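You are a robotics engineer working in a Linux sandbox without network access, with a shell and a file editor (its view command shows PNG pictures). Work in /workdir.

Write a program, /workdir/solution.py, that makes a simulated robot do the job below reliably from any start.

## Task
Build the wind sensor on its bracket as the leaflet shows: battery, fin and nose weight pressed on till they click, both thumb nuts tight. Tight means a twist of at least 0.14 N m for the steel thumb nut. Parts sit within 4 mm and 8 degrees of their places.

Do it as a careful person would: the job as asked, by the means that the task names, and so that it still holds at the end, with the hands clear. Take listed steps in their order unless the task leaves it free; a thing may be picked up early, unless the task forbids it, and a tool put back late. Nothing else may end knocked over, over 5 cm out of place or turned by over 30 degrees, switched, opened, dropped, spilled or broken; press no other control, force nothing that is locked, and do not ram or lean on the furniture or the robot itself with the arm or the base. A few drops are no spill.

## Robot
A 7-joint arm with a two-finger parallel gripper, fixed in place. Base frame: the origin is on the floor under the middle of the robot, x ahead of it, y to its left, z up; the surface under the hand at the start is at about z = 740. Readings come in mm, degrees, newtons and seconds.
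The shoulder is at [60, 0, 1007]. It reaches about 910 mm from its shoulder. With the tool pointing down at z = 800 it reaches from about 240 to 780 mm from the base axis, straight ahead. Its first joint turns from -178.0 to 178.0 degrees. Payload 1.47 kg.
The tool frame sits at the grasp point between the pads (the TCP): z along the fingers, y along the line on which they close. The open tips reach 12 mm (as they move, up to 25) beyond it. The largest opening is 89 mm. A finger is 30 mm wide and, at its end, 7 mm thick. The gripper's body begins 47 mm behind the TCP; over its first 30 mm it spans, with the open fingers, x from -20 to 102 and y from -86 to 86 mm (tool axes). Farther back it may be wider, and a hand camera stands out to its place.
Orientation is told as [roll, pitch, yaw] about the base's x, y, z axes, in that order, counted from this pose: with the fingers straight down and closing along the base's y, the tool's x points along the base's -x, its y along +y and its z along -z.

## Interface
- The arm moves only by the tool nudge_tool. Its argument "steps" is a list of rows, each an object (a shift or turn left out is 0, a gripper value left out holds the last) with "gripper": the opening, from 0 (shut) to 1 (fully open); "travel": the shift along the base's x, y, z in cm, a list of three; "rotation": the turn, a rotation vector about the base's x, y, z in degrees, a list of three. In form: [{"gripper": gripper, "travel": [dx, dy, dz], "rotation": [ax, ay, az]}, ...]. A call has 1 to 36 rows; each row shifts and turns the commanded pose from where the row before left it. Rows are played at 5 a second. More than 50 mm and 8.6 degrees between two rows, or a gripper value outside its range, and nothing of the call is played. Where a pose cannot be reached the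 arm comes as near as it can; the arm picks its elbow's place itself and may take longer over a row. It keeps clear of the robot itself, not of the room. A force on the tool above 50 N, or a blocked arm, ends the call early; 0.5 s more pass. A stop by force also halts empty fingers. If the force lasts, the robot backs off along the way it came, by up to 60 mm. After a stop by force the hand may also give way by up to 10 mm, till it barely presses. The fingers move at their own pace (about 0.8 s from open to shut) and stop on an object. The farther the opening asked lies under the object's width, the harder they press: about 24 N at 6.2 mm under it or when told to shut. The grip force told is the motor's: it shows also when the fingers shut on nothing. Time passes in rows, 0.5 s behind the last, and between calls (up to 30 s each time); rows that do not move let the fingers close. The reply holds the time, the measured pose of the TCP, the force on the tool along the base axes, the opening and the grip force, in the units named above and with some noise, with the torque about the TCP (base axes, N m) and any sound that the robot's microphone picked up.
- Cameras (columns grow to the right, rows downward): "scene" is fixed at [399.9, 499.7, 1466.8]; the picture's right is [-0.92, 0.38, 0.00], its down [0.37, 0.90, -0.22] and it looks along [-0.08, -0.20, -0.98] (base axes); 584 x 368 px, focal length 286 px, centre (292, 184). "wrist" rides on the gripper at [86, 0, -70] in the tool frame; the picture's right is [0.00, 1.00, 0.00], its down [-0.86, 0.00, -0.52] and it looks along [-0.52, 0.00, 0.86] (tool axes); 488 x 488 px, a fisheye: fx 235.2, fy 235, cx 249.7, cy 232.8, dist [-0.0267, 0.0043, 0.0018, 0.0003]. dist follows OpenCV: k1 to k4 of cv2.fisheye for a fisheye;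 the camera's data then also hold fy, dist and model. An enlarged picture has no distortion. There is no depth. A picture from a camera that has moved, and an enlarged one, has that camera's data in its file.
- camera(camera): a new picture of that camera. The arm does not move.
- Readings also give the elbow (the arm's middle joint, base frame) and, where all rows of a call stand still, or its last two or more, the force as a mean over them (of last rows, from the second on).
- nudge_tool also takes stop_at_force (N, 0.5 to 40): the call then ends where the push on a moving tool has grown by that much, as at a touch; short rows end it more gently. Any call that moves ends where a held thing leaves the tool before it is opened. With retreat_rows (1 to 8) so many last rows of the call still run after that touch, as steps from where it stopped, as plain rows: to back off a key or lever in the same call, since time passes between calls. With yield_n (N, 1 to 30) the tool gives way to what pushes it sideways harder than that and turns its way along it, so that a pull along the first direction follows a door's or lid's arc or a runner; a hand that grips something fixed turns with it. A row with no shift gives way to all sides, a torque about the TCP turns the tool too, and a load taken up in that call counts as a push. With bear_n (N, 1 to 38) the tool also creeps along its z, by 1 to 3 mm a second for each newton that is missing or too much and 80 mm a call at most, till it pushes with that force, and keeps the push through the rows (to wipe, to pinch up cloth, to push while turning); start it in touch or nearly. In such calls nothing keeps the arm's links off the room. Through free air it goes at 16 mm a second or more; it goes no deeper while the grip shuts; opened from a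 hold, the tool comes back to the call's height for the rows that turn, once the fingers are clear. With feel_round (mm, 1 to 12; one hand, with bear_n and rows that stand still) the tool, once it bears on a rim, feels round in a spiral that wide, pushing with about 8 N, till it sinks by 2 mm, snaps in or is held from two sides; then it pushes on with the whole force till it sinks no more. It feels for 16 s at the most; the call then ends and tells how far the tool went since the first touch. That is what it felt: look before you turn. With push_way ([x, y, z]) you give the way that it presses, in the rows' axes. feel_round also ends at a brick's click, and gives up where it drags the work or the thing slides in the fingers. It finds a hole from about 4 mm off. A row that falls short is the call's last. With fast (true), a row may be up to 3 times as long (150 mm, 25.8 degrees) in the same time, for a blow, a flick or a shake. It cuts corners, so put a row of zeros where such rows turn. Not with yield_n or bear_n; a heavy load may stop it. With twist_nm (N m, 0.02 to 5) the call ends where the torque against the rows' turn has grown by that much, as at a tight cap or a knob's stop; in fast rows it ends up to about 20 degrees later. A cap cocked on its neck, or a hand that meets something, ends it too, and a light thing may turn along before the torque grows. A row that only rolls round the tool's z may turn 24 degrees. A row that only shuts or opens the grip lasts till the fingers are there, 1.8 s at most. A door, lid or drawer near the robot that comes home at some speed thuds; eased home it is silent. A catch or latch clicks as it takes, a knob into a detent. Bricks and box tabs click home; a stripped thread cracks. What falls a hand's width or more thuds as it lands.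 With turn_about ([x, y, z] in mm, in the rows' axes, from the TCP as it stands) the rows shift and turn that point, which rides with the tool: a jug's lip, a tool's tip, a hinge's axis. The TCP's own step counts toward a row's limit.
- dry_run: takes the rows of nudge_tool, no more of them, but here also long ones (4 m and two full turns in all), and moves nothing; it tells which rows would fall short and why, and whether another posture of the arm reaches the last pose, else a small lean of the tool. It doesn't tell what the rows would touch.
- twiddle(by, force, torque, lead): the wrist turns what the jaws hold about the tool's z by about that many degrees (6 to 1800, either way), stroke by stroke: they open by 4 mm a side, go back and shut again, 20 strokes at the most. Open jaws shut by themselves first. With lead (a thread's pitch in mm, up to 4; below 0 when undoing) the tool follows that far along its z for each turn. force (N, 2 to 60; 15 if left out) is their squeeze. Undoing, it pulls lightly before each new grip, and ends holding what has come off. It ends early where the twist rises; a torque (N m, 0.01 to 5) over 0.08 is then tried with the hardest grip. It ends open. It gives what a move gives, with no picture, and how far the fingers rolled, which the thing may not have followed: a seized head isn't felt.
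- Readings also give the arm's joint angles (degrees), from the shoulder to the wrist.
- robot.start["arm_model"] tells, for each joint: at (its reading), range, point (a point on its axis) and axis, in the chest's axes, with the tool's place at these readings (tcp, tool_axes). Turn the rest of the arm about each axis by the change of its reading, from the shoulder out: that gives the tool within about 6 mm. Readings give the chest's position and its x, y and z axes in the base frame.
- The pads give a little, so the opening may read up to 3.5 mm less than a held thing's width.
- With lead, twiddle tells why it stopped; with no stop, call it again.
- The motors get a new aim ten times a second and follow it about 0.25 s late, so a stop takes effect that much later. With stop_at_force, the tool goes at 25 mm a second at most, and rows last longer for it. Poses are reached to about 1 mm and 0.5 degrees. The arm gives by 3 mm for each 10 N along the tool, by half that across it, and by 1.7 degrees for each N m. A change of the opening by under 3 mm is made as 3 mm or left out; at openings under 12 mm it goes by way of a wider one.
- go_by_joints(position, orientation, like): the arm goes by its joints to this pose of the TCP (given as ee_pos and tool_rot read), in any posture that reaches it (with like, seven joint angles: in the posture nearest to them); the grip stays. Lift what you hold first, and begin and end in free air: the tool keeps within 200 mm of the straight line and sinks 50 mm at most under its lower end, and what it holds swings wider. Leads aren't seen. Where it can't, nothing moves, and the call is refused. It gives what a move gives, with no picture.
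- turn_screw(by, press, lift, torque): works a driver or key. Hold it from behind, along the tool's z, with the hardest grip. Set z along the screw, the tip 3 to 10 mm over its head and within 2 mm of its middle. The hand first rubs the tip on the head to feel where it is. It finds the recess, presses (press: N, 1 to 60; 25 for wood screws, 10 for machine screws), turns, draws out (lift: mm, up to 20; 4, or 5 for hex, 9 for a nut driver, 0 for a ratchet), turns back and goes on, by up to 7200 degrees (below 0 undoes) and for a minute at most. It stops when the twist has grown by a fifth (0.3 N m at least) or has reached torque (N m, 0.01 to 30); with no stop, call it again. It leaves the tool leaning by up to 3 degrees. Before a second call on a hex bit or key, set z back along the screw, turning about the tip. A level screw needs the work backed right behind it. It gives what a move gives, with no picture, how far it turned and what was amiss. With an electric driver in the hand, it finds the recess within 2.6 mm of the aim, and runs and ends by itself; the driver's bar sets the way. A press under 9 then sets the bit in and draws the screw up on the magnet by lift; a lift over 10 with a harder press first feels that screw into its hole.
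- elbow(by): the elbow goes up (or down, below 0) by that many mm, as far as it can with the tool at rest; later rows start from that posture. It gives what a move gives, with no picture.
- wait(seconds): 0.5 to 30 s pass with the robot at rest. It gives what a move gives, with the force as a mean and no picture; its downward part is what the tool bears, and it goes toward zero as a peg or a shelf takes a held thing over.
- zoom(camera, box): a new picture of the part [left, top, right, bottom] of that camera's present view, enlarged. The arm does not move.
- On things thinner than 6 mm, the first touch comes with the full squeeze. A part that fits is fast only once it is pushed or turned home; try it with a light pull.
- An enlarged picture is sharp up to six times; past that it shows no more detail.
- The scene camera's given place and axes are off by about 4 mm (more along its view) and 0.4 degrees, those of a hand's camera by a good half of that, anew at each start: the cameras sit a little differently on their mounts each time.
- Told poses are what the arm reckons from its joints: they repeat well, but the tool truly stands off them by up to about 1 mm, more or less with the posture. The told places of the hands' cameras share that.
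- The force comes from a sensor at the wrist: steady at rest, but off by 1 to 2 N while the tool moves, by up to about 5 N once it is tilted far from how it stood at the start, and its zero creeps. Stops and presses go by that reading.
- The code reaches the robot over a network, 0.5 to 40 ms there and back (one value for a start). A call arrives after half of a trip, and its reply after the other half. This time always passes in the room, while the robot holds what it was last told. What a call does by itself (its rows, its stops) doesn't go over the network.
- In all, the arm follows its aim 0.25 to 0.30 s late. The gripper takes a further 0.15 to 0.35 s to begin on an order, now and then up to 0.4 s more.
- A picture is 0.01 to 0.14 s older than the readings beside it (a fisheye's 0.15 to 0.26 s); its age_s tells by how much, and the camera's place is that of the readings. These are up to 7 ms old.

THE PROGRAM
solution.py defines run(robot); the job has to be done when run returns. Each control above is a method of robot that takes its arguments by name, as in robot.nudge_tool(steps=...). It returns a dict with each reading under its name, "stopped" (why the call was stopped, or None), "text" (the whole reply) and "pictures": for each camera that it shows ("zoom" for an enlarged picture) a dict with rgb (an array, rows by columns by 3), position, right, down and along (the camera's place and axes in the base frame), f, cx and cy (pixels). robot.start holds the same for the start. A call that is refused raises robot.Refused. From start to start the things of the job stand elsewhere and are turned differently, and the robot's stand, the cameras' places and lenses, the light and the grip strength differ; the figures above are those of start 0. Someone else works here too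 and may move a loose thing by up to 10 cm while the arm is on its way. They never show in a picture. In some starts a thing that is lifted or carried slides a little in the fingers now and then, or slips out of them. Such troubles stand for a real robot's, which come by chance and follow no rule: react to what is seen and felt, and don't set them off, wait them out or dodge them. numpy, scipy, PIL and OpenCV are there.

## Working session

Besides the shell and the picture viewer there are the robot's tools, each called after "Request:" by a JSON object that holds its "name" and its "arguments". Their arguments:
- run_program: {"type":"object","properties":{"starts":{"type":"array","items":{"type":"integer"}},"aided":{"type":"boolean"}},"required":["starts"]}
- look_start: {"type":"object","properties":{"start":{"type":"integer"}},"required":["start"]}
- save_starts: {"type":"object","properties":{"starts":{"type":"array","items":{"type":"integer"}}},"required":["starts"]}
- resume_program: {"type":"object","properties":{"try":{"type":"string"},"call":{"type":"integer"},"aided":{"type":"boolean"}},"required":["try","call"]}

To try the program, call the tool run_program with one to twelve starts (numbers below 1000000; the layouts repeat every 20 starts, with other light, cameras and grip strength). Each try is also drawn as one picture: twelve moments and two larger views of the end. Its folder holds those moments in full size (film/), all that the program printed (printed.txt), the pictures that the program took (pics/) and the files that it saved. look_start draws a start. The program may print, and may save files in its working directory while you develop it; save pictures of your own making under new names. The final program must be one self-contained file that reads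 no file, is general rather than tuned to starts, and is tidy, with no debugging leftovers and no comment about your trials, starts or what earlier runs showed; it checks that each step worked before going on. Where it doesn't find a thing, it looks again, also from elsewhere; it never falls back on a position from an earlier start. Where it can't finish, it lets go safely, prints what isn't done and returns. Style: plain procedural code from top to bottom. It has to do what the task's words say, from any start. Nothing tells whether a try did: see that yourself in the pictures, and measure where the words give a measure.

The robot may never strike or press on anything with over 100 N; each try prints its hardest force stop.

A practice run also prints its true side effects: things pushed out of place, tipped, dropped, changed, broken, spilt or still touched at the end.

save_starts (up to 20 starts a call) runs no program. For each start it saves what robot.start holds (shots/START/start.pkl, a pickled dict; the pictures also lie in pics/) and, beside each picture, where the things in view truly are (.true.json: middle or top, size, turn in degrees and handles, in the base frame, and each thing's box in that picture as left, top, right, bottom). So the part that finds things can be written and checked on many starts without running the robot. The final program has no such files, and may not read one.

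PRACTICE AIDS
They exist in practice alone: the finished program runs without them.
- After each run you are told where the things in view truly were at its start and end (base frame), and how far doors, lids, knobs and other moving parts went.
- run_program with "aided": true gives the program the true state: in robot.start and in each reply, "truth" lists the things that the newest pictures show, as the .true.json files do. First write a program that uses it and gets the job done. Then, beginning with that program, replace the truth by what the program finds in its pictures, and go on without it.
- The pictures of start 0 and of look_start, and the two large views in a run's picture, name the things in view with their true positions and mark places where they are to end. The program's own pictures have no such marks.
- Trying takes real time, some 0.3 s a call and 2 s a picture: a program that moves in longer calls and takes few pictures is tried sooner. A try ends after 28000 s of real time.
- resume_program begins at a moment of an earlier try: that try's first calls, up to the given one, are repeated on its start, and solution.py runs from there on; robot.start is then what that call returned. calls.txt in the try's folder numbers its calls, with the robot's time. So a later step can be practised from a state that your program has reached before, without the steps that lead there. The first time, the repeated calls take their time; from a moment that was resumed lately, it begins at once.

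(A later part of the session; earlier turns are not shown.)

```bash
    """Finds the bracket and the leaflet behind it, and learns from the bracket how the camera sits."""
    world.clear()
    arm.mount, start = np.eye(4), azimuth(arm.pose[:3, 3])
    if not (find(["bracket"], 0.6 * start) or find(["bracket"], -0.6 * start)):
        raise Trouble("the bracket isn't to be seen")
    bracket, found = world["bracket"], []
    bracket.pose = upright((*bracket.pose[:2, 3], TABLE), yaw_of(bracket.pose))
    for by in (0, -25, 25, -50, 50):
        chart = wide_look(overlook(azimuth(apply(bracket.pose, [0, 300, 0])) + by, 540, 370, 35))
        found += [leaflet_pose(chart)] if chart else []
        if found and found[-1][0] > 0.35:
            break
    score, pose = max(found, key=lambda pair: pair[0], default=(0, None))
    say('leaflet', score)  # DBG
    if score > 0.1:
        world["leaflet"] = SimpleNamespace(model=LEAFLET, pose=pose, base=None)
    views = [snap(apply(bracket.pose, focus), 7) for _ in go_round(apply(bracket.pose, [0, 0, 70]), 230, (180, 100, 260, 20))
             for focus in (HOLDER, LOW_POST, TALL_POST)]
    if len(views) < 6:
        raise Trouble("the bracket can't be seen from enough sides")
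    arm.mount, bracket.pose = calibrate(BRACKET, bracket.pose, views)
    say('mount', offset(np.eye(4), arm.mount), bracket.pose[:3, 3], yaw_of(bracket.pose), len(views))  # DBG
    if fit(BRACKET, bracket.pose, views, STANDING, 1).support < 0.75:
        raise Trouble("what was taken for the bracket doesn't look like it from near by")


def loose(kind=None):
    return [name for name in PARTS if name in world and not world[name].base and kind in (None, kind_of(name))]


def forget(name):
    lost[name] = world.pop(name).pose[:3, 3]


def find_parts():
    """Looks for the parts whose places aren't known; one that was lost may have fallen over."""
    missing = [name for name in PARTS if name not in world]
    for name in missing:
        if name in lost:
            find([name], azimuth(lost[name]), True)
    if any(name not in lost for name in missing):
        find(missing + STANDS, azimuth(world["bracket"].pose[:3, 3]))
        lost.update({name: world["bracket"].pose[:3, 3] for name in missing if name not in world})
    if any(name not in world for name in missing):
        raise Trouble("not to be seen: " + ", ".join(name for name in missing if name not in world))


# ---------------------------------------------------------------- moving parts about

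def pick(plan):
    name, grip, before = plan.name, plan.grip, world[plan.name].pose
    item = world[name]
    hover(name, grip)
    if not measure_on_table(name):
        forget(name)
        raise Trouble(f"the {name} is no longer where it was")
    moved = cdist(apply(item.pose, item.model.skin[::5]), apply(before, item.model.skin)).min(1).max()
    if moved > 8 or item.pose[:3, 2] @ before[:3, 2] < 0.9 or not postures(item.pose @ grip.tool, 0.999):
        raise Trouble(f"the {name} doesn't lie as it seemed to")
    tried[name, id(grip)] += 1
    take_hold(name, grip)
    start_carrying(name, grip)
    if plan.out.any() and feel_to(shift(*plan.out + 2 * UP) @ arm.aim, 8, 4) > 3:
        let_go()
        raise Trouble(f"the {name} is caught")
    go_straight(shift(z=20) @ arm.aim, 7)
    measure_in_hand()


def set_down(place):
    name, item = arm.held, world[arm.held]
    on_table = shift(z=TABLE - lowest(item.model, place)) @ place
    travel(shift(z=15) @ place @ inverse(arm.in_hand))
    measure_in_hand()
    go_straight(shift(z=9) @ place @ inverse(arm.in_hand))
    feel_to(shift(z=-3) @ on_table @ inverse(arm.in_hand), 3, 1.5)
    let_go()
    item.pose = on_table
    if not measure_on_table(name):
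        forget(name)
        raise Trouble(f"the {name} didn't stay as it was set down")


def free_the_hand():
    """After a mishap: sets down what is held, as upright as can be, or notes that it is gone."""
    name = arm.held
    try:
        name and measure_in_hand()
    except Trouble:
        if arm.opening < arm.width / 2:
            let_go()
            return forget(name)
    if name:
        points = obstacles()
        for rest, rise in itertools.product(range(len(world[name].model.rests)), (1, 6, 12, 25)):
            places = spare_places(name, rest, rise)
            costs = [stance(place @ inverse(arm.in_hand), arm.opening + 10, points, 15)[0] for place in places]
            if min(costs, default=np.inf) < np.inf:
                return set_down(places[int(np.argmin(costs))])
        raise Trouble(f"there is no way to set the {name} down")
    if arm.width is not None:
        let_go()


def plan_aside(name):
    """A plan to set a part down in a spare place, as upright as can be."""
    now = rest_of(world[name])
    if now == 0:
        places = spare_places(name, 0, 1)
        return best_grip(name, places, "plain", HANDY) or best_grip(name, places, "fine")
    plans = (best_grip(name, spare_places(name, rest, 6), "fallen") for rest in range(now + 1))
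    return next(filter(None, plans), None)


def move_aside(name):
    """Sets a part down where it is easier to take; if it is hemmed in, a neighbour instead."""
    gap = lambda other: norm(world[other].pose[:3, 3] - world[name].pose[:3, 3])
    plan = next(filter(None, (plan_aside(other) for other in sorted(loose(), key=gap) if gap(other) < 150)), None)
    if plan is None:
        raise Trouble(f"there is no way to take the {name}")
    say('aside', plan.name, plan.cost, plan.grip.cost, plan.out, plan.place[:3, 3], lean_of(plan.place))  # DBG
    pick(plan)
    set_down(plan.place)


def is_in_the_way(name):
    """Whether a part would be hard to get at once the steps before its own are done."""
    item, kind, poses = world[name], kind_of(name), {"bracket": world["bracket"].pose}
    if kind == "fin" or cdist(apply(item.pose, item.model.skin[::9])[:, :2], apply(poses["bracket"], SENSOR.skin)[:, :2]).min() > 80:
        return False
    stand_ins = {}
    for i, each in enumerate(STEPS[:max(i for i, each in enumerate(STEPS) if each.kind == kind)]):
        poses[each.kind] = poses[each.base] @ each.seat
        stand_ins[i] = SimpleNamespace(model=ROTOR if (each.kind, kind) == ("hub", "cup") else KINDS[each.kind][0], pose=poses[each.kind])
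    world.update(stand_ins)
    plan = best_grip(name, [shift(z=5) @ item.pose], "fallen" if rest_of(item) else "plain", HANDY)
    for key in stand_ins:
        del world[key]
    return plan is None


def make_room():
    """Stands fallen parts up again, and draws out those that the sensor would come to overhang."""
    find_parts()
    for name in loose():
        item = world[name]
        for _ in range(4):
            if item.pose is getattr(item, "at_hand", None):
                break
            if rest_of(item) and kind_of(name) not in FITS_AS_IT_FELL or is_in_the_way(name):
                move_aside(name)
            else:
                item.at_hand = item.pose


# ---------------------------------------------------------------- turning the hub and the vane

def spin_model(rotor, by):
    """Turns the hub or the vane in the mind alone."""
    put(rotor, pivoted(world[rotor].pose, shift(*world[rotor].pose[:3, 3]), "z", [by])[0])


def swing(rotor, by):
    """Turns the hub or the vane on its post."""
    cups = riders_of("hub") if rotor == "hub" else []
    if rotor == "vane":
        holds = [("vane", pinch((x, 0, 2), yaw, lean, 11.8)) for x in (45, 70) for yaw in (0, 180) for lean in range(-30, 31, 10)]
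    else:
        holds = [(cup, pinch((12, 0, 3), yaw, lean, 11.2)) for cup in cups for yaw in (0, 180) for lean in (0, -10, 10)]
    axis, best = shift(*world[rotor].pose[:3, 3]), (np.inf,)
    angles = np.linspace(0, by, int(abs(by) / 6) + 2)[1:]
    for name, grip in holds or [("hub", grip) for grip in grips_for("hub", "plain")[:72]]:
        T = world[name].pose @ grip.tool
        cost, joints = stance(T, grip.opening, obstacles(name))
        way = way_through(T, joints, pivoted(T, axis, "z", angles)) if cost + grip.cost < best[0] else None
        if way_is_clear(way, grip.opening, obstacles(rotor, *riders_of(rotor))):
            cost += grip.cost + stance(way[-1][0], grip.opening, obstacles(rotor, *riders_of(rotor)))[0]
            best = min(best, (cost, name, grip), key=lambda entry: entry[0])
    if best[0] == np.inf:
        if abs(by) < 30:
            raise Trouble(f"there is no way to turn the {rotor}")
        swing(rotor, by / 2)
        return swing(rotor, by / 2)
    _, name, grip = best
    say('swing', rotor, by, name, best[0])  # DBG
    hover(name, grip)
    measure_base(rotor)
    take_hold(name, grip)
    if name in cups:
        bear_down(6, 5)
    start = arm.pose
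    stopped = play(pivoted(arm.aim, axis, "z", angles))["stopped"]
    spin_model(rotor, rotvec(arm.pose @ inverse(start))[2])
    let_go()
    if not measure_base(rotor) or stopped:
        raise Trouble(f"the {rotor} didn't turn as it should")


def square_up(rotor):
    """Turns the hub or the vane to stand as the leaflet draws it."""
    for _ in go_round(apply(world[rotor].pose, [0, 0, 14]), 190, (180, 100, 260)):
        if measure_base(rotor):
            break
    for _ in range(3):
        by = wrap(yaw_of(world["bracket"].pose) - yaw_of(world[rotor].pose), world[rotor].model.symmetry)
        if abs(by) > 2:
            swing(rotor, by)


# ---------------------------------------------------------------- fitting a part

def plan_step(todo):
    """The cheapest plan for a step: which part, which grip, and how far its base is turned first."""
    turns = {"hub": range(-165, 181, 15), "vane": range(-150, 181, 30)}.get(todo.base, [0])
    toll = {"hub": 1.0, "vane": 6.0}.get(todo.base, 0.0)
    best, limit = None, np.inf
    for by, name in itertools.product(sorted(turns, key=abs), loose(todo.kind)):
        fallen, extra = rest_of(world[name]) > 0, (toll + abs(by) / 150) * (by != 0)
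        if fallen and todo.kind not in FITS_AS_IT_FELL:
            continue
        spin_model(todo.base, by) if by else None
        places = spun(seat_of(todo), 30 if fallen and todo.kind == "vane" else world[name].model.symmetry)
        most = limit - extra if fallen or todo.kind == "fin" else min(limit - extra, HANDY)
        plan = best_grip(name, places, "fallen" if fallen else "fit", most, todo.entry + 14)
        if plan:
            plan.by, plan.spin = by, inverse(seat_of(todo)) @ plan.place
            best, limit = plan, plan.cost + extra
        spin_model(todo.base, -by) if by else None
    return best


def lower_into(todo, spin):
    """Brings the held part over its seat and lowers it until it rests there."""
    over = lambda height: seat_of(todo) @ spin @ shift(z=height) @ inverse(arm.in_hand)
    height = lambda: offset(seat_of(todo), arm.pose @ arm.in_hand)[2]
    for _ in range(3):
        travel(over(todo.entry + 14))
        measure_in_hand()
        if not measure_base(todo.base, todo.focus):
            raise Trouble(f"the {todo.base} isn't seen where it should be")
        go_straight(over(todo.entry + 5), 8)
        measure_in_hand()
        way = straight_way(arm.pose, arm.joints, over(0))
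        if (not way or clearance(*way[-1], arm.opening, obstacles()) < -0.5
                or todo.kind == "nut" and norm(apply(arm.in_hand, [0, 0, 9.5])[:2]) > 1.5):
            raise Trouble(f"the {arm.held} sits too awkwardly in the hand")
        go_straight(over(todo.entry + 2.5))
        feel_to(over(todo.entry - 6), 3, 1)
        if height() < todo.entry - 5:
            feel_to(over(todo.rests_at - 2), 4, 2.5)
        say('felt', offset(seat_of(todo) @ spin, arm.pose @ arm.in_hand), np.subtract(arm.reply['wrist_force'], arm.idle_force))  # DBG
        stalls = 0
        while height() > todo.rests_at + 1.2 and stalls < 2:
            before = height()
            bear_down(4 + 2 * stalls, 6, yield_n=1)
            stalls += height() > before - 0.7
            say('borne', offset(seat_of(todo) @ spin, arm.pose @ arm.in_hand), np.subtract(arm.reply['wrist_force'], arm.idle_force))  # DBG
        if height() < todo.rests_at + 1.7:
            carry_along()
            world[arm.held].base, arm.held = todo.base, None
            return
        go_straight(shift(*seat_of(todo)[:3, 2] * (todo.entry + 6 - height())) @ arm.aim, 6)
    raise Trouble(f"the {arm.held} doesn't go in")


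def bring_part(todo):
    make_room()
    for _ in range(3):
        if plan := plan_step(todo):
            break
        move_aside(loose(todo.kind)[0])
    else:
        raise Trouble(f"there is no way to bring the {todo.kind} to its place")
    say('plan', plan.name, plan.cost, plan.grip.cost, plan.by, plan.out)  # DBG
    if plan.by:
        swing(todo.base, plan.by)
    pick(plan)
    todo.name, todo.fast, arm.clicks = plan.name, False, 0
    lower_into(todo, plan.spin)


def take_again(name):
    """Takes hold of a part that is on its base, as squarely as can be."""
    points, best = obstacles(name), (np.inf,)
    for grip in grips_for(kind_of(name), "fit" if kind_of(name) == "nut" else "plain"):
        if grip.cost < min(best[0], 8):
            best = min(best, (grip.cost + stance(world[name].pose @ grip.tool, grip.opening, points)[0], grip), key=lambda entry: entry[0])
    if best[0] == np.inf:
        raise Trouble(f"there is no way to take hold of the {name} again")
    hover(name, best[1])
    measure(name, [picture_of(name)], LOOSE)
    take_hold(name, best[1])
    return best[1]


def twiddle(way):
    """Turns the nut in the fingers, down the thread or back; tells whether the turning came to a stop."""
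    for _ in range(5):
        reply = note(arm.robot.twiddle(by=1800 * way, force=15, torque=0.22 if way > 0 else 1.0, lead=way))
        arm.aim = arm.pose
        say('twiddle', reply['stopped'], reply.get('fingers rolled'), arm.pose[2, 3] - TABLE, reply['moment'])  # DBG
        if reply["stopped"]:
            return way < 0 or "torque" in reply["stopped"]
    return False


def seat_again(todo):
    """Lifts a part that sits badly and lowers it anew. One that withstands a light pull is left in."""
    item, grip = world[todo.name], take_again(todo.name)
    start = arm.aim
    start_carrying(todo.name, grip)
    if todo.kind == "nut" and todo.fast:
        todo.fast = not twiddle(-1)
        set_grip(0)
    if feel_to(shift(z=8) @ arm.aim, 6, 1) > 4:
        go_straight(start)
        arm.held, arm.clicks = None, 1
        return
    item.base, todo.fast, arm.clicks = None, False, 0
    go_straight(shift(z=todo.entry + 6 - offset(seat_of(todo), arm.pose @ arm.in_hand)[2]) @ arm.aim, 6)
    measure_in_hand()
    lower_into(todo, inverse(seat_of(todo)) @ nearest_seat(todo))


def make_fast(todo):
    """Screws a nut tight, or presses a part till it clicks; tells whether that came about."""
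    if todo.kind == "nut":
        return twiddle(1)
    if todo.rests_at == 0:
        return True
    if arm.pose[2, 2] > -0.74:
        let_go()
        take_again(todo.name)
    for force in (12, 19, 25, 30):
        if not arm.clicks:
            bear_down(force)
    return arm.clicks > 0


def nearest_seat(todo):
    """Of the poses in which a part is rightly seated, the one nearest to its own."""
    item = world[todo.name]
    return min(spun(seat_of(todo), 1 if todo.kind == "vane" else item.model.symmetry), key=lambda T: norm(offset(T, item.pose)[3:]))


def sits_right(todo):
    off = inverse(seat_of(todo)) @ world[todo.name].pose
    say('sits', todo.name, off[:3, 3], lean_of(off))  # DBG
    return todo.fast and norm(off[:2, 3]) < 3.5 and off[2, 3] < 3 and lean_of(off) < 7.5


def review(todo):
    """Looks at a seat from two sides. The step starts afresh if its part isn't there."""
    name, seat = todo.name, seat_of(todo)
    if name in loose():
        todo.name = None
        return
    item = world.setdefault(name, SimpleNamespace(model=KINDS[todo.kind][0], pose=seat, base=todo.base))
    item.base, views = None, []
    for _ in itertools.islice(go_round(apply(seat, item.model.skin.mean(0)), 170, (180, 100, 260, 20)), 2):
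        measure_base(todo.base, todo.focus)
        views.append(picture_of(name, 16))
    seat = nearest_seat(todo)
    guesses = [seat @ shift(z=z) @ turn(x, y) for z in range(0, int(todo.entry) + 9, 4) for x in (-10, 0, 10) for y in (-10, 0, 10)]
    found = search(item.model, guesses, views, LOOSE, 2.5, others_than(name))
    say('review', name, views[0].n, offset(seat, found.pose), found.support)  # DBG
    if found.support > 0.7:
        item.pose, item.base = found.pose, todo.base
    else:
        lost[name], todo.name = lost.get(name, world.pop(name).pose[:3, 3]), None


def fit_part(todo):
    """Does one step of the leaflet, or what is left of it."""
    todo.done = False
    if todo.name:
        review(todo)
    if not todo.name:
        bring_part(todo)
    elif sits_right(todo):
        todo.done = True
        return
    else:
        seat_again(todo)
    todo.fast = make_fast(todo)
    let_go()
    put(todo.name, nearest_seat(todo))
    if todo.base != "bracket":
        measure_base(todo.base, todo.focus)
    todo.done = measure(todo.name, [picture_of(todo.name)], LOOSE) and sits_right(todo)
    if not todo.done:
        raise Trouble(f"the {todo.name} doesn't seem to sit right")


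def persist(action, *arguments):
    """Tries an action several times, putting things right in between."""
    for tries_left in range(7, -1, -1):
        try:
            free_the_hand()
            return action(*arguments)
        except Trouble as trouble:
            print(f"{action.__name__}: {trouble}")
            say('TROUBLE', trouble)  # DBG
            if not tries_left:
                raise


def run(robot):
    learn_arm(robot)
    arm.robot = Logged(robot)  # DBG
    try:
        persist(locate_bracket)
        persist(find_parts)
        build()
    except Trouble as trouble:
        print("Not finished:", trouble)


def build(first=0):
    for i, todo in enumerate(STEPS):
        if i < first: continue
        checkpoint(str(i))  # DBG
        if todo.kind == "vane":
            persist(square_up, "hub")
        persist(fit_part, todo)
    checkpoint('e')  # DBG
    for todo in STEPS:
        if todo.kind == "cup":
            persist(fit_part, todo)
    persist(square_up, "hub")
    persist(square_up, "vane")
    travel(overlook(azimuth(world["bracket"].pose[:3, 3])))
E
python3 - <<'E'
s=open('/workdir/dev/f_find.py').read()
s=s.replace("item = SimpleNamespace(model=KINDS[kind][0], pose=found.pose, base=None)","item = SimpleNamespace(model=KINDS[kind][0], pose=found.pose, base=None)")
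s=s.replace("    return max(fits, key=lambda found: (found.support - 0.55) * np.sqrt(found.count))\n","""    found = max(fits, key=lambda found: (found.support - 0.55) * np.sqrt(found.count))
    found.pose = right_way_up(model, found.pose, view)
    return found
""")
open('/workdir/dev/f_find.py','w').write(s)
s=open('/workdir/dev/fake.py').read()
s=s.replace("m.snap=lambda *a:SimpleNamespace(tool=arm.pose);","m.snap=lambda *a:SimpleNamespace(tool=arm.pose,n=0); m.right_way_up=lambda m,T,v:T; m.search=lambda m,g,*a,**k:SimpleNamespace(pose=g[4],support=1);")
s=s.replace("'wrist_force':0","'wrist_force':np.zeros(3),'moment':0").replace("x.name=None","x.name=None; x.fast=False").replace("persist(make_room); LOG.append('>>'); build()","build()")
open('/workdir/dev/fake.py','w').write(s)
s=open('/workdir/dev/dbg.py').read()
s=s.replace("CALLS[0],table_top,[","CALLS[0],(table_top,lost),[").replace("table_top[:]=top","table_top[:]=top[0]; lost.update(top[1])")
open('/workdir/dev/dbg.py','w').write(s)
E
export OMP_NUM_THREADS=1; (timeout 550 python3 fake.py '[3,0,5,9]' > /tmp/f1.txt 2>&1 &) ; timeout 550 python3 fake.py '[10,1,13,17]' > /tmp/f2.txt 2>&1; sleep 10; cat /tmp/f1.txt /tmp/f2.txt | sed 's/|swing hub [^|]*//g' | cut -c1-600; ./build.sh
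```

```text
3 74s aside nut 2 9 2 [555  85 741] 0|aside nose 2 2 [235 466 741] 0|battery 4 0 0|bearing 1 2 0 0|bearing 2 4 2 0|hub 0 0 0|cup 3 2 0 120|cup 2 2 0 -30|cup 1 2 1 150|vane 2 2 0|nut 1 1 0 0|nut 2 2 2 0|nose 1 0 0|fin 11 10 0
0 51s aside cup 2 0 0 [234 377 748] 90|battery 4 1 0|bearing 1 2 0 0|bearing 2 2 0 0|hub 0 0 0|cup 1 1 0 0|cup 2 2 0 -60|cup 3 2 1 165|vane 2 2 0|nut 1 1 0 0|nut 2 1 0 0|aside nose 10 6 [541 130 741] 0|nose 1 0 0|fin 4 2 0
5 55s aside cup 3 0 0 [343 448 748] 90|battery 4 0 0|bearing 1 2 0 0|bearing 2 6 3 0|hub 0 0 0|cup 3 1 0 0|cup 1 2 0 -105|cup 2 4 1 -30|vane 1 0 0 [ 30 -52   0]|nut 1 1 0 0|nut 2 0 0 0|nose 1 0 0|fin 25 20 30|swing vane 30 vane 2|swing vane -30 vane 2
9 102s aside cup 1 10 8 [213 471 748] 90|aside nose 10 6 [ -8 -13   0] [677 -96 741] 0|battery 4 0 0|bearing 1 2 0 0|bearing 2 2 0 0|hub 0 0 0|cup 3 1 0 0|cup 2 2 0 -90|cup 1 2 0 -120|vane 0 0 0 [-15 -26   0]|nut 2 1 0 0|nut 1 10 6 0|nose 1 0 0|fin 27 21 0
10 56s aside cup 2 2 1 [590  71 748] 90|aside nut 2 12 6 [627 153 741] 0|battery 4 0 0|bearing 1 2 0 0|bearing 2 4 2 0|hub 0 0 0|cup 2 1 0 0|cup 1 2 0 -30|cup 3 2 0 -120|vane 4 3 0|nut 1 1 0 0|nut 2 5 5 0|nose 4 3 0|fin 16 12 0
1 66s aside cup 2 0 0 [241 468 748] 90|aside nut 2 6 3 [ 520 -290  741] 0|aside nose 5 4 [ 320 -429  741] 0|battery 5 2 0|bearing 1 2 0 0|bearing 2 2 0 0|hub 0 0 0|cup 2 1 0 -45|cup 3 5 3 -165|aside cup 1 6 5 [320 416 748] 90|cup 1 2 0 -75|vane 0 0 0|nut 1 1 0 0|nut 2 0 0 0|nose 1 0 0|fin 0 0 0
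13 87s aside nut 2 1 0 [516  62 741] 0|battery 5 0 0|bearing 1 2 0 0|bearing 2 2 0 0|hub 0 0 0|cup 2 1 0 120|cup 1 2 0 -30|cup 3 2 0 -120|vane 0 0 0|nut 1 1 0 0|nut 2 0 0 0|nose 9 6 0|fin 28 24 0
17 79s aside cup 3 2 1 [530 -25 748] 90|aside nose 4 2 [ 640 -154  741] 0|battery 4 0 0|bearing 1 2 0 0|bearing 2 2 0 0|hub 0 0 0|cup 2 1 0 0|cup 3 2 0 -30|cup 1 2 0 150|vane 0 0 0|nut 2 1 0 0|nut 1 9 5 0|nose 1 0 0|fin 21 17 60|swing vane 60 vane 2|swing vane -60 vane 2
```

```bash
cd /workdir; ls dev; wc -l dev/*.py solution.py
```

```text
a_geom.py
b_models.py
base.py
br.pkl
build.sh
c_fit.py
cal0.pkl
d_arm.py
dbg.py
dv.py
e_hand.py
f_find.py
fake.py
g_plan.py
gr.py
h_job.py
lay.py
leaf.pkl
lg.sh
mont.py
obs7.pkl
off.py
old
p7.pkl
pf.py
raw.sh
sv.py
t1.py
t2.py
t3.py
t4.py
top.py
tri.py
vw.py
x1.py
   183 dev/a_geom.py
   127 dev/b_models.py
    58 dev/base.py
   183 dev/c_fit.py
   320 dev/d_arm.py
    49 dev/dbg.py
   101 dev/dv.py
   169 dev/e_hand.py
   186 dev/f_find.py
    40 dev/fake.py
   187 dev/g_plan.py
    21 dev/gr.py
   483 dev/h_job.py
    25 dev/lay.py
     9 dev/mont.py
    36 dev/off.py
    34 dev/pf.py
    16 dev/sv.py
    20 dev/t1.py
     8 dev/t2.py
     7 dev/t3.py
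     6 dev/t4.py
    15 dev/top.py
    21 dev/tri.py
    14 dev/vw.py
    38 dev/x1.py
  1898 solution.py
  4254 total
```

```bash
cd /workdir/dev; cat build.sh; cat a_geom.py b_models.py
```

```text
#!/bin/bash
cd /workdir/dev
for f in $(ls [a-m]_*.py) dbg.py "$@"; do grep -v '^from [a-m]_[a-z]* import \*' $f; echo; echo; done > ../solution.py
python3 -m py_compile ../solution.py
"""Builds the wind sensor on its bracket, step by step as the leaflet shows.

Lengths are in mm and angles in degrees. A pose is a 4 x 4 matrix in the base frame.
Things are found by fitting edge models to the hand camera's pictures; every part is
measured again in the hand before it is fitted, and checked once it is in place.
"""
import collections
import functools
import itertools
from types import SimpleNamespace

import cv2
import numpy as np
from scipy import ndimage
from scipy.spatial.distance import cdist
from scipy.spatial.transform import Rotation

TABLE = 740.0
UP = np.array([0.0, 0.0, 1.0])


# ---------------------------------------------------------------- poses

def shift(x=0.0, y=0.0, z=0.0):
    T = np.eye(4)
    T[:3, 3] = x, y, z
    return T


def turn(x=0.0, y=0.0, z=0.0):
    """The pose that turns by this rotation vector."""
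    T = np.eye(4)
    T[:3, :3] = Rotation.from_rotvec([x, y, z], degrees=True).as_matrix()
    return T


def nudged(T, v):
    """T shifted by v[:3] and turned by v[3:], both in its own axes."""
    return T @ shift(*v[:3]) @ turn(*v[3:])


def inverse(T):
    return np.linalg.inv(T)


def apply(T, points):
    return np.asarray(points, float) @ T[:3, :3].T + T[:3, 3]


def rotvec(R):
    return Rotation.from_matrix(R[:3, :3]).as_rotvec(degrees=True)


def offset(A, B):
    """How B stands to A: shift and turn in A's axes."""
    D = inverse(A) @ B
    return np.r_[D[:3, 3], rotvec(D)]


def norm(v):
    return np.linalg.norm(v, axis=-1)


def unit(v):
    v = np.asarray(v, float)
    return v / (norm(v)[..., None] + 1e-12)


def wrap(angle, period=360.0):
    return (angle + period / 2) % period - period / 2


def heading(v):
    return np.degrees(np.arctan2(v[1], v[0]))


def yaw_of(T):
    return heading(T[:3, 0])


def lean_of(T):
    return np.degrees(np.arccos(np.clip(T[2, 2], -1, 1)))


def upright(point, yaw=0.0):
    return shift(*point) @ turn(z=yaw)


# ---------------------------------------------------------------- solids and edges

def box(x0, x1, y0, y1, z0, z1):
    """A solid is a box, cut down to a cylinder or a ball where round_in marks axes."""
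    return SimpleNamespace(lo=np.array([x0, y0, z0], float), hi=np.array([x1, y1, z1], float),
                           centre=np.zeros(3), round_in=np.zeros(3), radius=0.0)


def cylinder(radius, z0, z1, x=0.0):
    solid = box(x - radius, x + radius, -radius, radius, z0, z1)
    solid.centre, solid.round_in, solid.radius = np.array([x, 0.0, 0.0]), np.array([1.0, 1, 0]), radius
    return solid


def depth_in(solids, points):
    """How deep the points lie inside the solids (negative: their distance from them)."""
    best = np.full(points.shape[:-1], -np.inf)
    for s in solids:
        out = np.maximum(s.lo - points, points - s.hi)
        if s.radius:
            radial = norm((points - s.centre) * s.round_in) - s.radius
            out[..., 0] = radial
            if not s.round_in[2]:
                out[..., 1] = radial.clip(max=0)
        best = np.maximum(best, -norm(out.clip(min=0)) - out.max(-1).clip(max=0))
    return best


def hidden_by(solids, points, eye, slack=0.35):
    """Which points the solids hide from the eye."""
    ray = eye - points
    length = norm(ray)
    ray = unit(ray) + 1e-9
    hidden = np.zeros(len(points), bool)
    for s in solids:
        a, b = (s.lo + slack - points) / ray, (s.hi - slack - points) / ray
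        near, far = np.minimum(a, b).max(1), np.maximum(a, b).min(1)
        if s.radius:
            p, d = (points - s.centre) * s.round_in, ray * s.round_in
            dd, pd = (d * d).sum(1), (p * d).sum(1)
            root = np.sqrt((pd ** 2 - dd * ((p * p).sum(1) - (s.radius - slack) ** 2)).clip(min=0))
            near, far = np.maximum(near, (-pd - root) / dd), np.minimum(far, (-pd + root) / dd)
        hidden |= (far > near.clip(min=0) + 1e-6) & (near < length)
    return hidden


def line(a, b, step=1.5):
    """An edge is rows of a point and its tangent."""
    a, b = np.array(a, float), np.array(b, float)
    n = max(2, int(norm(b - a) / step))
    along = (np.arange(n)[:, None] + 0.5) / n
    return np.c_[a + (b - a) * along, np.tile(unit(b - a), (n, 1))]


def outline(corners, trim=0.0, step=1.5):
    corners = np.array(corners, float)
    pairs = zip(corners, np.roll(corners, -1, 0))
    return np.vstack([line(a + unit(b - a) * trim, b - unit(b - a) * trim, step) for a, b in pairs])


def rectangle(x0, x1, y0, y1, z, trim=0.5, step=1.5):
    return outline([(x0, y0, z), (x1, y0, z), (x1, y1, z), (x0, y1, z)], trim, step)


def uprights(x0, x1, y0, y1, z0, z1, step=1.5):
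    return np.vstack([line((x, y, z0), (x, y, z1), step) for x in (x0, x1) for y in (y0, y1)])


def box_edges(x0, x1, y0, y1, z0, z1, trim=1.0, step=1.5):
    return np.vstack([rectangle(x0, x1, y0, y1, z0, trim, step), rectangle(x0, x1, y0, y1, z1, trim, step),
                      uprights(x0, x1, y0, y1, z0 + trim, z1 - trim, step)])


def circle(radius, z, x=0.0, y=0.0):
    a = np.linspace(0, 2 * np.pi, int(12 + 3.2 * radius), endpoint=False)
    return np.c_[x + radius * np.cos(a), y + radius * np.sin(a), z + 0 * a, -np.sin(a), np.cos(a), 0 * a]


def moved_edge(T, edge):
    return np.c_[apply(T, edge[:, :3]), edge[:, 3:] @ T[:3, :3].T]


def silhouette(solid, eye):
    """The edge along which a round solid turns away from the eye."""
    to_eye = (eye - solid.centre) * solid.round_in
    ratio = min(solid.radius / (norm(to_eye) + 1e-9), 1.0)
    facing, spread = unit(to_eye), np.sqrt(1 - ratio ** 2)
    if solid.round_in[2]:
        u = unit(np.cross(facing, [1.0, 0.01, 0.02]))
        ring = np.eye(4)
        ring[:3] = np.c_[u, np.cross(facing, u), facing, solid.centre + facing * solid.radius * ratio]
        edge = moved_edge(ring, circle(solid.radius * spread, 0))
        return edge[((edge[:, :3] > solid.lo) & (edge[:, :3] < solid.hi - [0, 1, 0])).all(1)]
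    feet = [solid.centre + solid.radius * (facing * ratio + side * spread * np.cross(UP, facing)) for side in (-1, 1)]
    return np.vstack([line(f + UP * (solid.lo[2] + 1), f + UP * (solid.hi[2] - 1.5)) for f in feet])
from a_geom import *
# ---------------------------------------------------------------- the things

def skin(solids, step):
    """Points all over the surfaces of the solids."""
    points = []
    for s in solids:
        axes = [np.linspace(a, b, int(np.ceil((b - a) / step)) + 1) for a, b in zip(s.lo, s.hi)]
        grid = np.stack(np.meshgrid(*axes), -1).reshape(-1, 3)
        grid = grid[((grid == s.lo) | (grid == s.hi)).any(1)]
        if s.radius:
            out = (grid - s.centre) * s.round_in
            grid = grid - out * (1 - s.radius / (norm(out) + 1e-9)).clip(min=0)[:, None]
        points.append(grid)
    return np.vstack(points)


def thing(solids, edges, rounds=(), step=3.5, symmetry=360):
    """A model: its solids, its sharp edges, and the round solids whose silhouettes show."""
    return SimpleNamespace(solids=list(solids), edges=list(edges), rounds=list(rounds),
                           skin=skin(solids, step), symmetry=symmetry, rests=[np.eye(4)], riders=[])


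def lowest(model, T):
    return apply(T, model.skin)[:, 2].min()


def may_lie(model, *turns):
    """Adds the ways in which a part can come to lie when it falls, the least turned first."""
    model.rests += [shift(z=-lowest(model, T)) @ T for T in turns]


def frame_of(x, y, hole_x, hole_y, z0, z1, at=0.0):
    """Four walls round a rectangular hole."""
    return [box(at - x, at + x, -y, -hole_y, z0, z1), box(at - x, at + x, hole_y, y, z0, z1),
            box(at - x, at - hole_x, -y, y, z0, z1), box(at + hole_x, at + x, -y, y, z0, z1)]


POSTS = [cylinder(19.95, 26, 55, -120), cylinder(19.95, 26, 89, 120),
         cylinder(2.87, 56, 105.5, -120), cylinder(2.87, 90, 139.5, 120)]
BRACKET = thing(
    [box(-48, 48, -35, 35, 0, 6), cylinder(14, 6, 26), box(-102, 102, -10, 10, 26, 42), box(-23, 23, -16, 16, 26, 42)]
    + frame_of(23.3, 16.3, 19.4, 12.4, 42, 55) + POSTS,
    [rectangle(-11.1, -6.9, -4.1, 4.1, 42.05, step=0.7), rectangle(6.9, 11.1, -4.1, 4.1, 42.05, step=0.7),
     circle(2, 105.8, -120), circle(2, 139.8, 120), circle(12.54, 55.9, -120), circle(12.54, 89.9, 120),
     circle(19.97, 54.3, -120), circle(19.97, 88.3, 120), rectangle(-19.5, 19.5, -12.5, 12.5, 56),
     rectangle(-23.3, 23.3, -16.3, 16.3, 54.5, 4), rectangle(-47.7, 47.7, -34.7, 34.7, 5.7, 9, 3),
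     circle(20, 26, -120), circle(20, 26, 120)], POSTS)


def round_thing(steps, circles, symmetry=0):
    """A turned part: (radius, foot, top) of each step, and (radius, height) of each circular edge."""
    solids = [cylinder(*step) for step in steps]
    return thing(solids, [circle(*c) for c in circles], solids, symmetry=symmetry)


BATTERY = thing([box(-18, 18, -11, 11, 0, 32)], [box_edges(-17.8, 17.8, -10.8, 10.8, 0.2, 31.9, 1.5)], symmetry=180)
BEARING = round_thing([(11, 0, 21.2)], [(8.92, 22.05), (5.6, 22.05), (3.33, 21), (10.97, 21.3), (11, 0.45), (8.92, 0), (5.6, 0)])
NUT = round_thing([(13.9, 4, 15), (8, 0, 4)], [(12.92, 16), (3.92, 16), (3.3, 15.3), (13.7, 4), (7.8, 0), (4.4, 0)])
NOSE = round_thing([(10, 0, 15.5), (7.5, 15.5, 21)], [(8, 20.1), (10, 0.2), (5.5, 0)])
del NOSE.rounds[1]

SOCKETS = [turn(z=angle) @ shift(18.4, 0, 14) for angle in (30, 150, 270)]
SOCKET_MOUTH = [rectangle(-6.23, 6.23, -6.23, 6.23, 0, step=1), rectangle(-5.2, 5.2, -5.2, 5.2, -1, step=1)]
HUB = round_thing([(27.95, 0, 13.2), (9, 14, 27.9)], [(27.94, 13.2), (27.94, 0), (8.98, 27.45), (3.8, 28), (9, 14), (4.2, 0)], 120)
HUB.edges += [moved_edge(socket, edge) for socket in SOCKETS for edge in SOCKET_MOUTH]

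VANE_ROUNDS = [cylinder(10, 0, 27.8), cylinder(10, 0, 11.8, -52), cylinder(4, 12, 23.2, -52)]
VANE = thing(VANE_ROUNDS + [box(-43, 93, -5.8, 5.8, 0, 11.8), box(92.3, 127.8, -6.8, 6.8, 0, 15.3)],
             [circle(10, 27.8), circle(3.2, 27.8), circle(10, 11.8, -52), circle(2.8, 24.4, -52), circle(10.1, 0.2, -52),
              rectangle(97.7, 124.3, -2.25, 2.25, 15.05, step=1), rectangle(92, 128, -7, 7, 15.6, 2), rectangle(92, 128, -7, 7, 0.3, 2)]
             + [line((a, y, z), (b, y, z), 2.5) for y in (-5.95, 5.95) for z in (0.3, 11.8) for a, b in ((-43, -10), (10, 91))],
             VANE_ROUNDS)
BOSS = [(x, y, z) for x in (-12, 12) for y in (-12, 12) for z in (0, 28)]

FIN_OUTLINE = [(-18, 0), (18, 0), (30, 27), (30, 72), (12, 72)]
FIN = thing([box(-12, 12, -2, 2, -12, 0)] + [box(-18 + (z + 6) / 2.4, min(30, 18 + (z + 6) / 2.25), -2, 2, z, z + 12) for z in range(0, 72, 12)],
            [outline([(x, y, z) for x, z in FIN_OUTLINE], 1) for y in (-2, 2)])
FIN.rests = [shift(z=17)]
FIN_STAND = thing([box(-40, 40, -25, 25, 0, 17)], [rectangle(-39.8, 39.8, -24.8, 24.8, z, 5, 2.5) for z in (0.3, 16.8)], symmetry=180)

BOWL = box(31.65, 71.65, -2.84, 17.16, -13.15, 26.85)
BOWL.centre, BOWL.round_in, BOWL.radius = np.array([51.65, -2.84, 6.85]), np.ones(3), 19.82
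RIM = shift(*BOWL.centre) @ turn(x=90)
CUP = thing([box(-5.9, 5.9, -5.9, 5.9, 0, 13.2), box(-5, 5, -5, 5, -10.8, 0), box(6, 33, -2.5, 2.5, 4, 9.8), BOWL],
            [box_edges(-5.76, 5.76, -5.83, 5.83, 0.1, 13.12, step=1), uprights(-5, 5, -5, 5, -8.5, -0.5, 1),
             rectangle(-3.8, 3.8, -3.8, 3.8, -10.87, step=1), rectangle(-5, 5, -5, 5, -9.7, step=1),
             moved_edge(RIM, circle(20, 0)), moved_edge(RIM, circle(18.33, 0))]
            + [line((7, y, z), (31, y, z)) for y in (-2.5, 2.5) for z in (4, 9.8)], [BOWL])
CUP.rests = [shift(z=8) @ turn(y=-10.5) @ turn(x=-90) @ shift(-33, -5.5, -7)]
CUP_STAND = thing([box(-95, 95, -38, 38, 0, 5), box(-95, 95, -38, -8, 0, 20), box(-95, 95, -1, 5, 0, 24.5)],
                  [rectangle(-95, 95, -38, 38, 4.7, 5, 4), rectangle(-95, 95, -38, -8, 20, 5, 4), rectangle(-95, 95, -1, 5, 24.5, 1, 4)]
                  + [rectangle(x - 5.3, x + 5.3, -28.3, -17.7, 20) for x in (-64.7, -4.7, 55.3)], step=5)

SIDE, OTHER_SIDE, HEAD = turn(x=90), turn(x=-90), turn(x=180)
may_lie(BATTERY, SIDE, turn(y=90), HEAD)
may_lie(BEARING, SIDE)
may_lie(NUT, SIDE, HEAD)
may_lie(NOSE, SIDE, turn(x=167))
may_lie(HUB, SIDE, turn(x=143), HEAD)
may_lie(VANE, turn(y=1.3) @ SIDE, turn(y=1.3) @ OTHER_SIDE)
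may_lie(FIN, SIDE, OTHER_SIDE)
may_lie(CUP, turn(y=2.3) @ SIDE)

ROTOR = thing([cylinder(91, 0, 41)], [], step=6)
SENSOR = thing([cylinder(91, 0, 1, -120), box(-120, 250, -20, 20, 0, 1)], [], step=15)

BOARD = shift(0, -96.5, 4.2) @ turn(x=60.2)
LEAFLET = thing([box(-210, 210, -96, 96, 0, 10)] + [box(-210, 210, -99 + 14.6 * k, 96, 0, 25.5 * (k + 1)) for k in range(10)],
                [moved_edge(BOARD, rectangle(-210.4, 210.4, 0, 293.6, 0, step=6))], step=20)


def tip_of(opening):
    """How far the fingertips reach beyond the TCP: they swing on links."""
    return np.sqrt(55.0 ** 2 - (opening / 2 - 9) ** 2) - 29.6


@functools.cache
def hand_solids(opening):
    tip, half = tip_of(opening), opening / 2
    solids = [box(-27, 27, -52, 52, -100, -47), box(-37, 37, -52, 52, -190, -100), box(70, 108, -17, 17, -100, -64),
              box(30, 80, -7, 7, -125, -85), box(-56, -30, -19, 19, -122, -81)]
    for x, y0, y1, z0, z1 in ((15, half, half + 6.5, tip - 40, tip), (8.5, half + 6, half + 13.5, tip - 42, tip - 9),
                              (15, half + 2, half + 19, tip - 53, tip - 39), (15, half / 2, half + 30, -60, tip - 52),
                              (8, half, 53 + 0.39 * opening, -90, -34 - 0.2 * opening)):
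        solids += [box(-x, x, y0, y1, z0, z1), box(-x, x, -y1, -y0, z0, z1)]
    return solids
```

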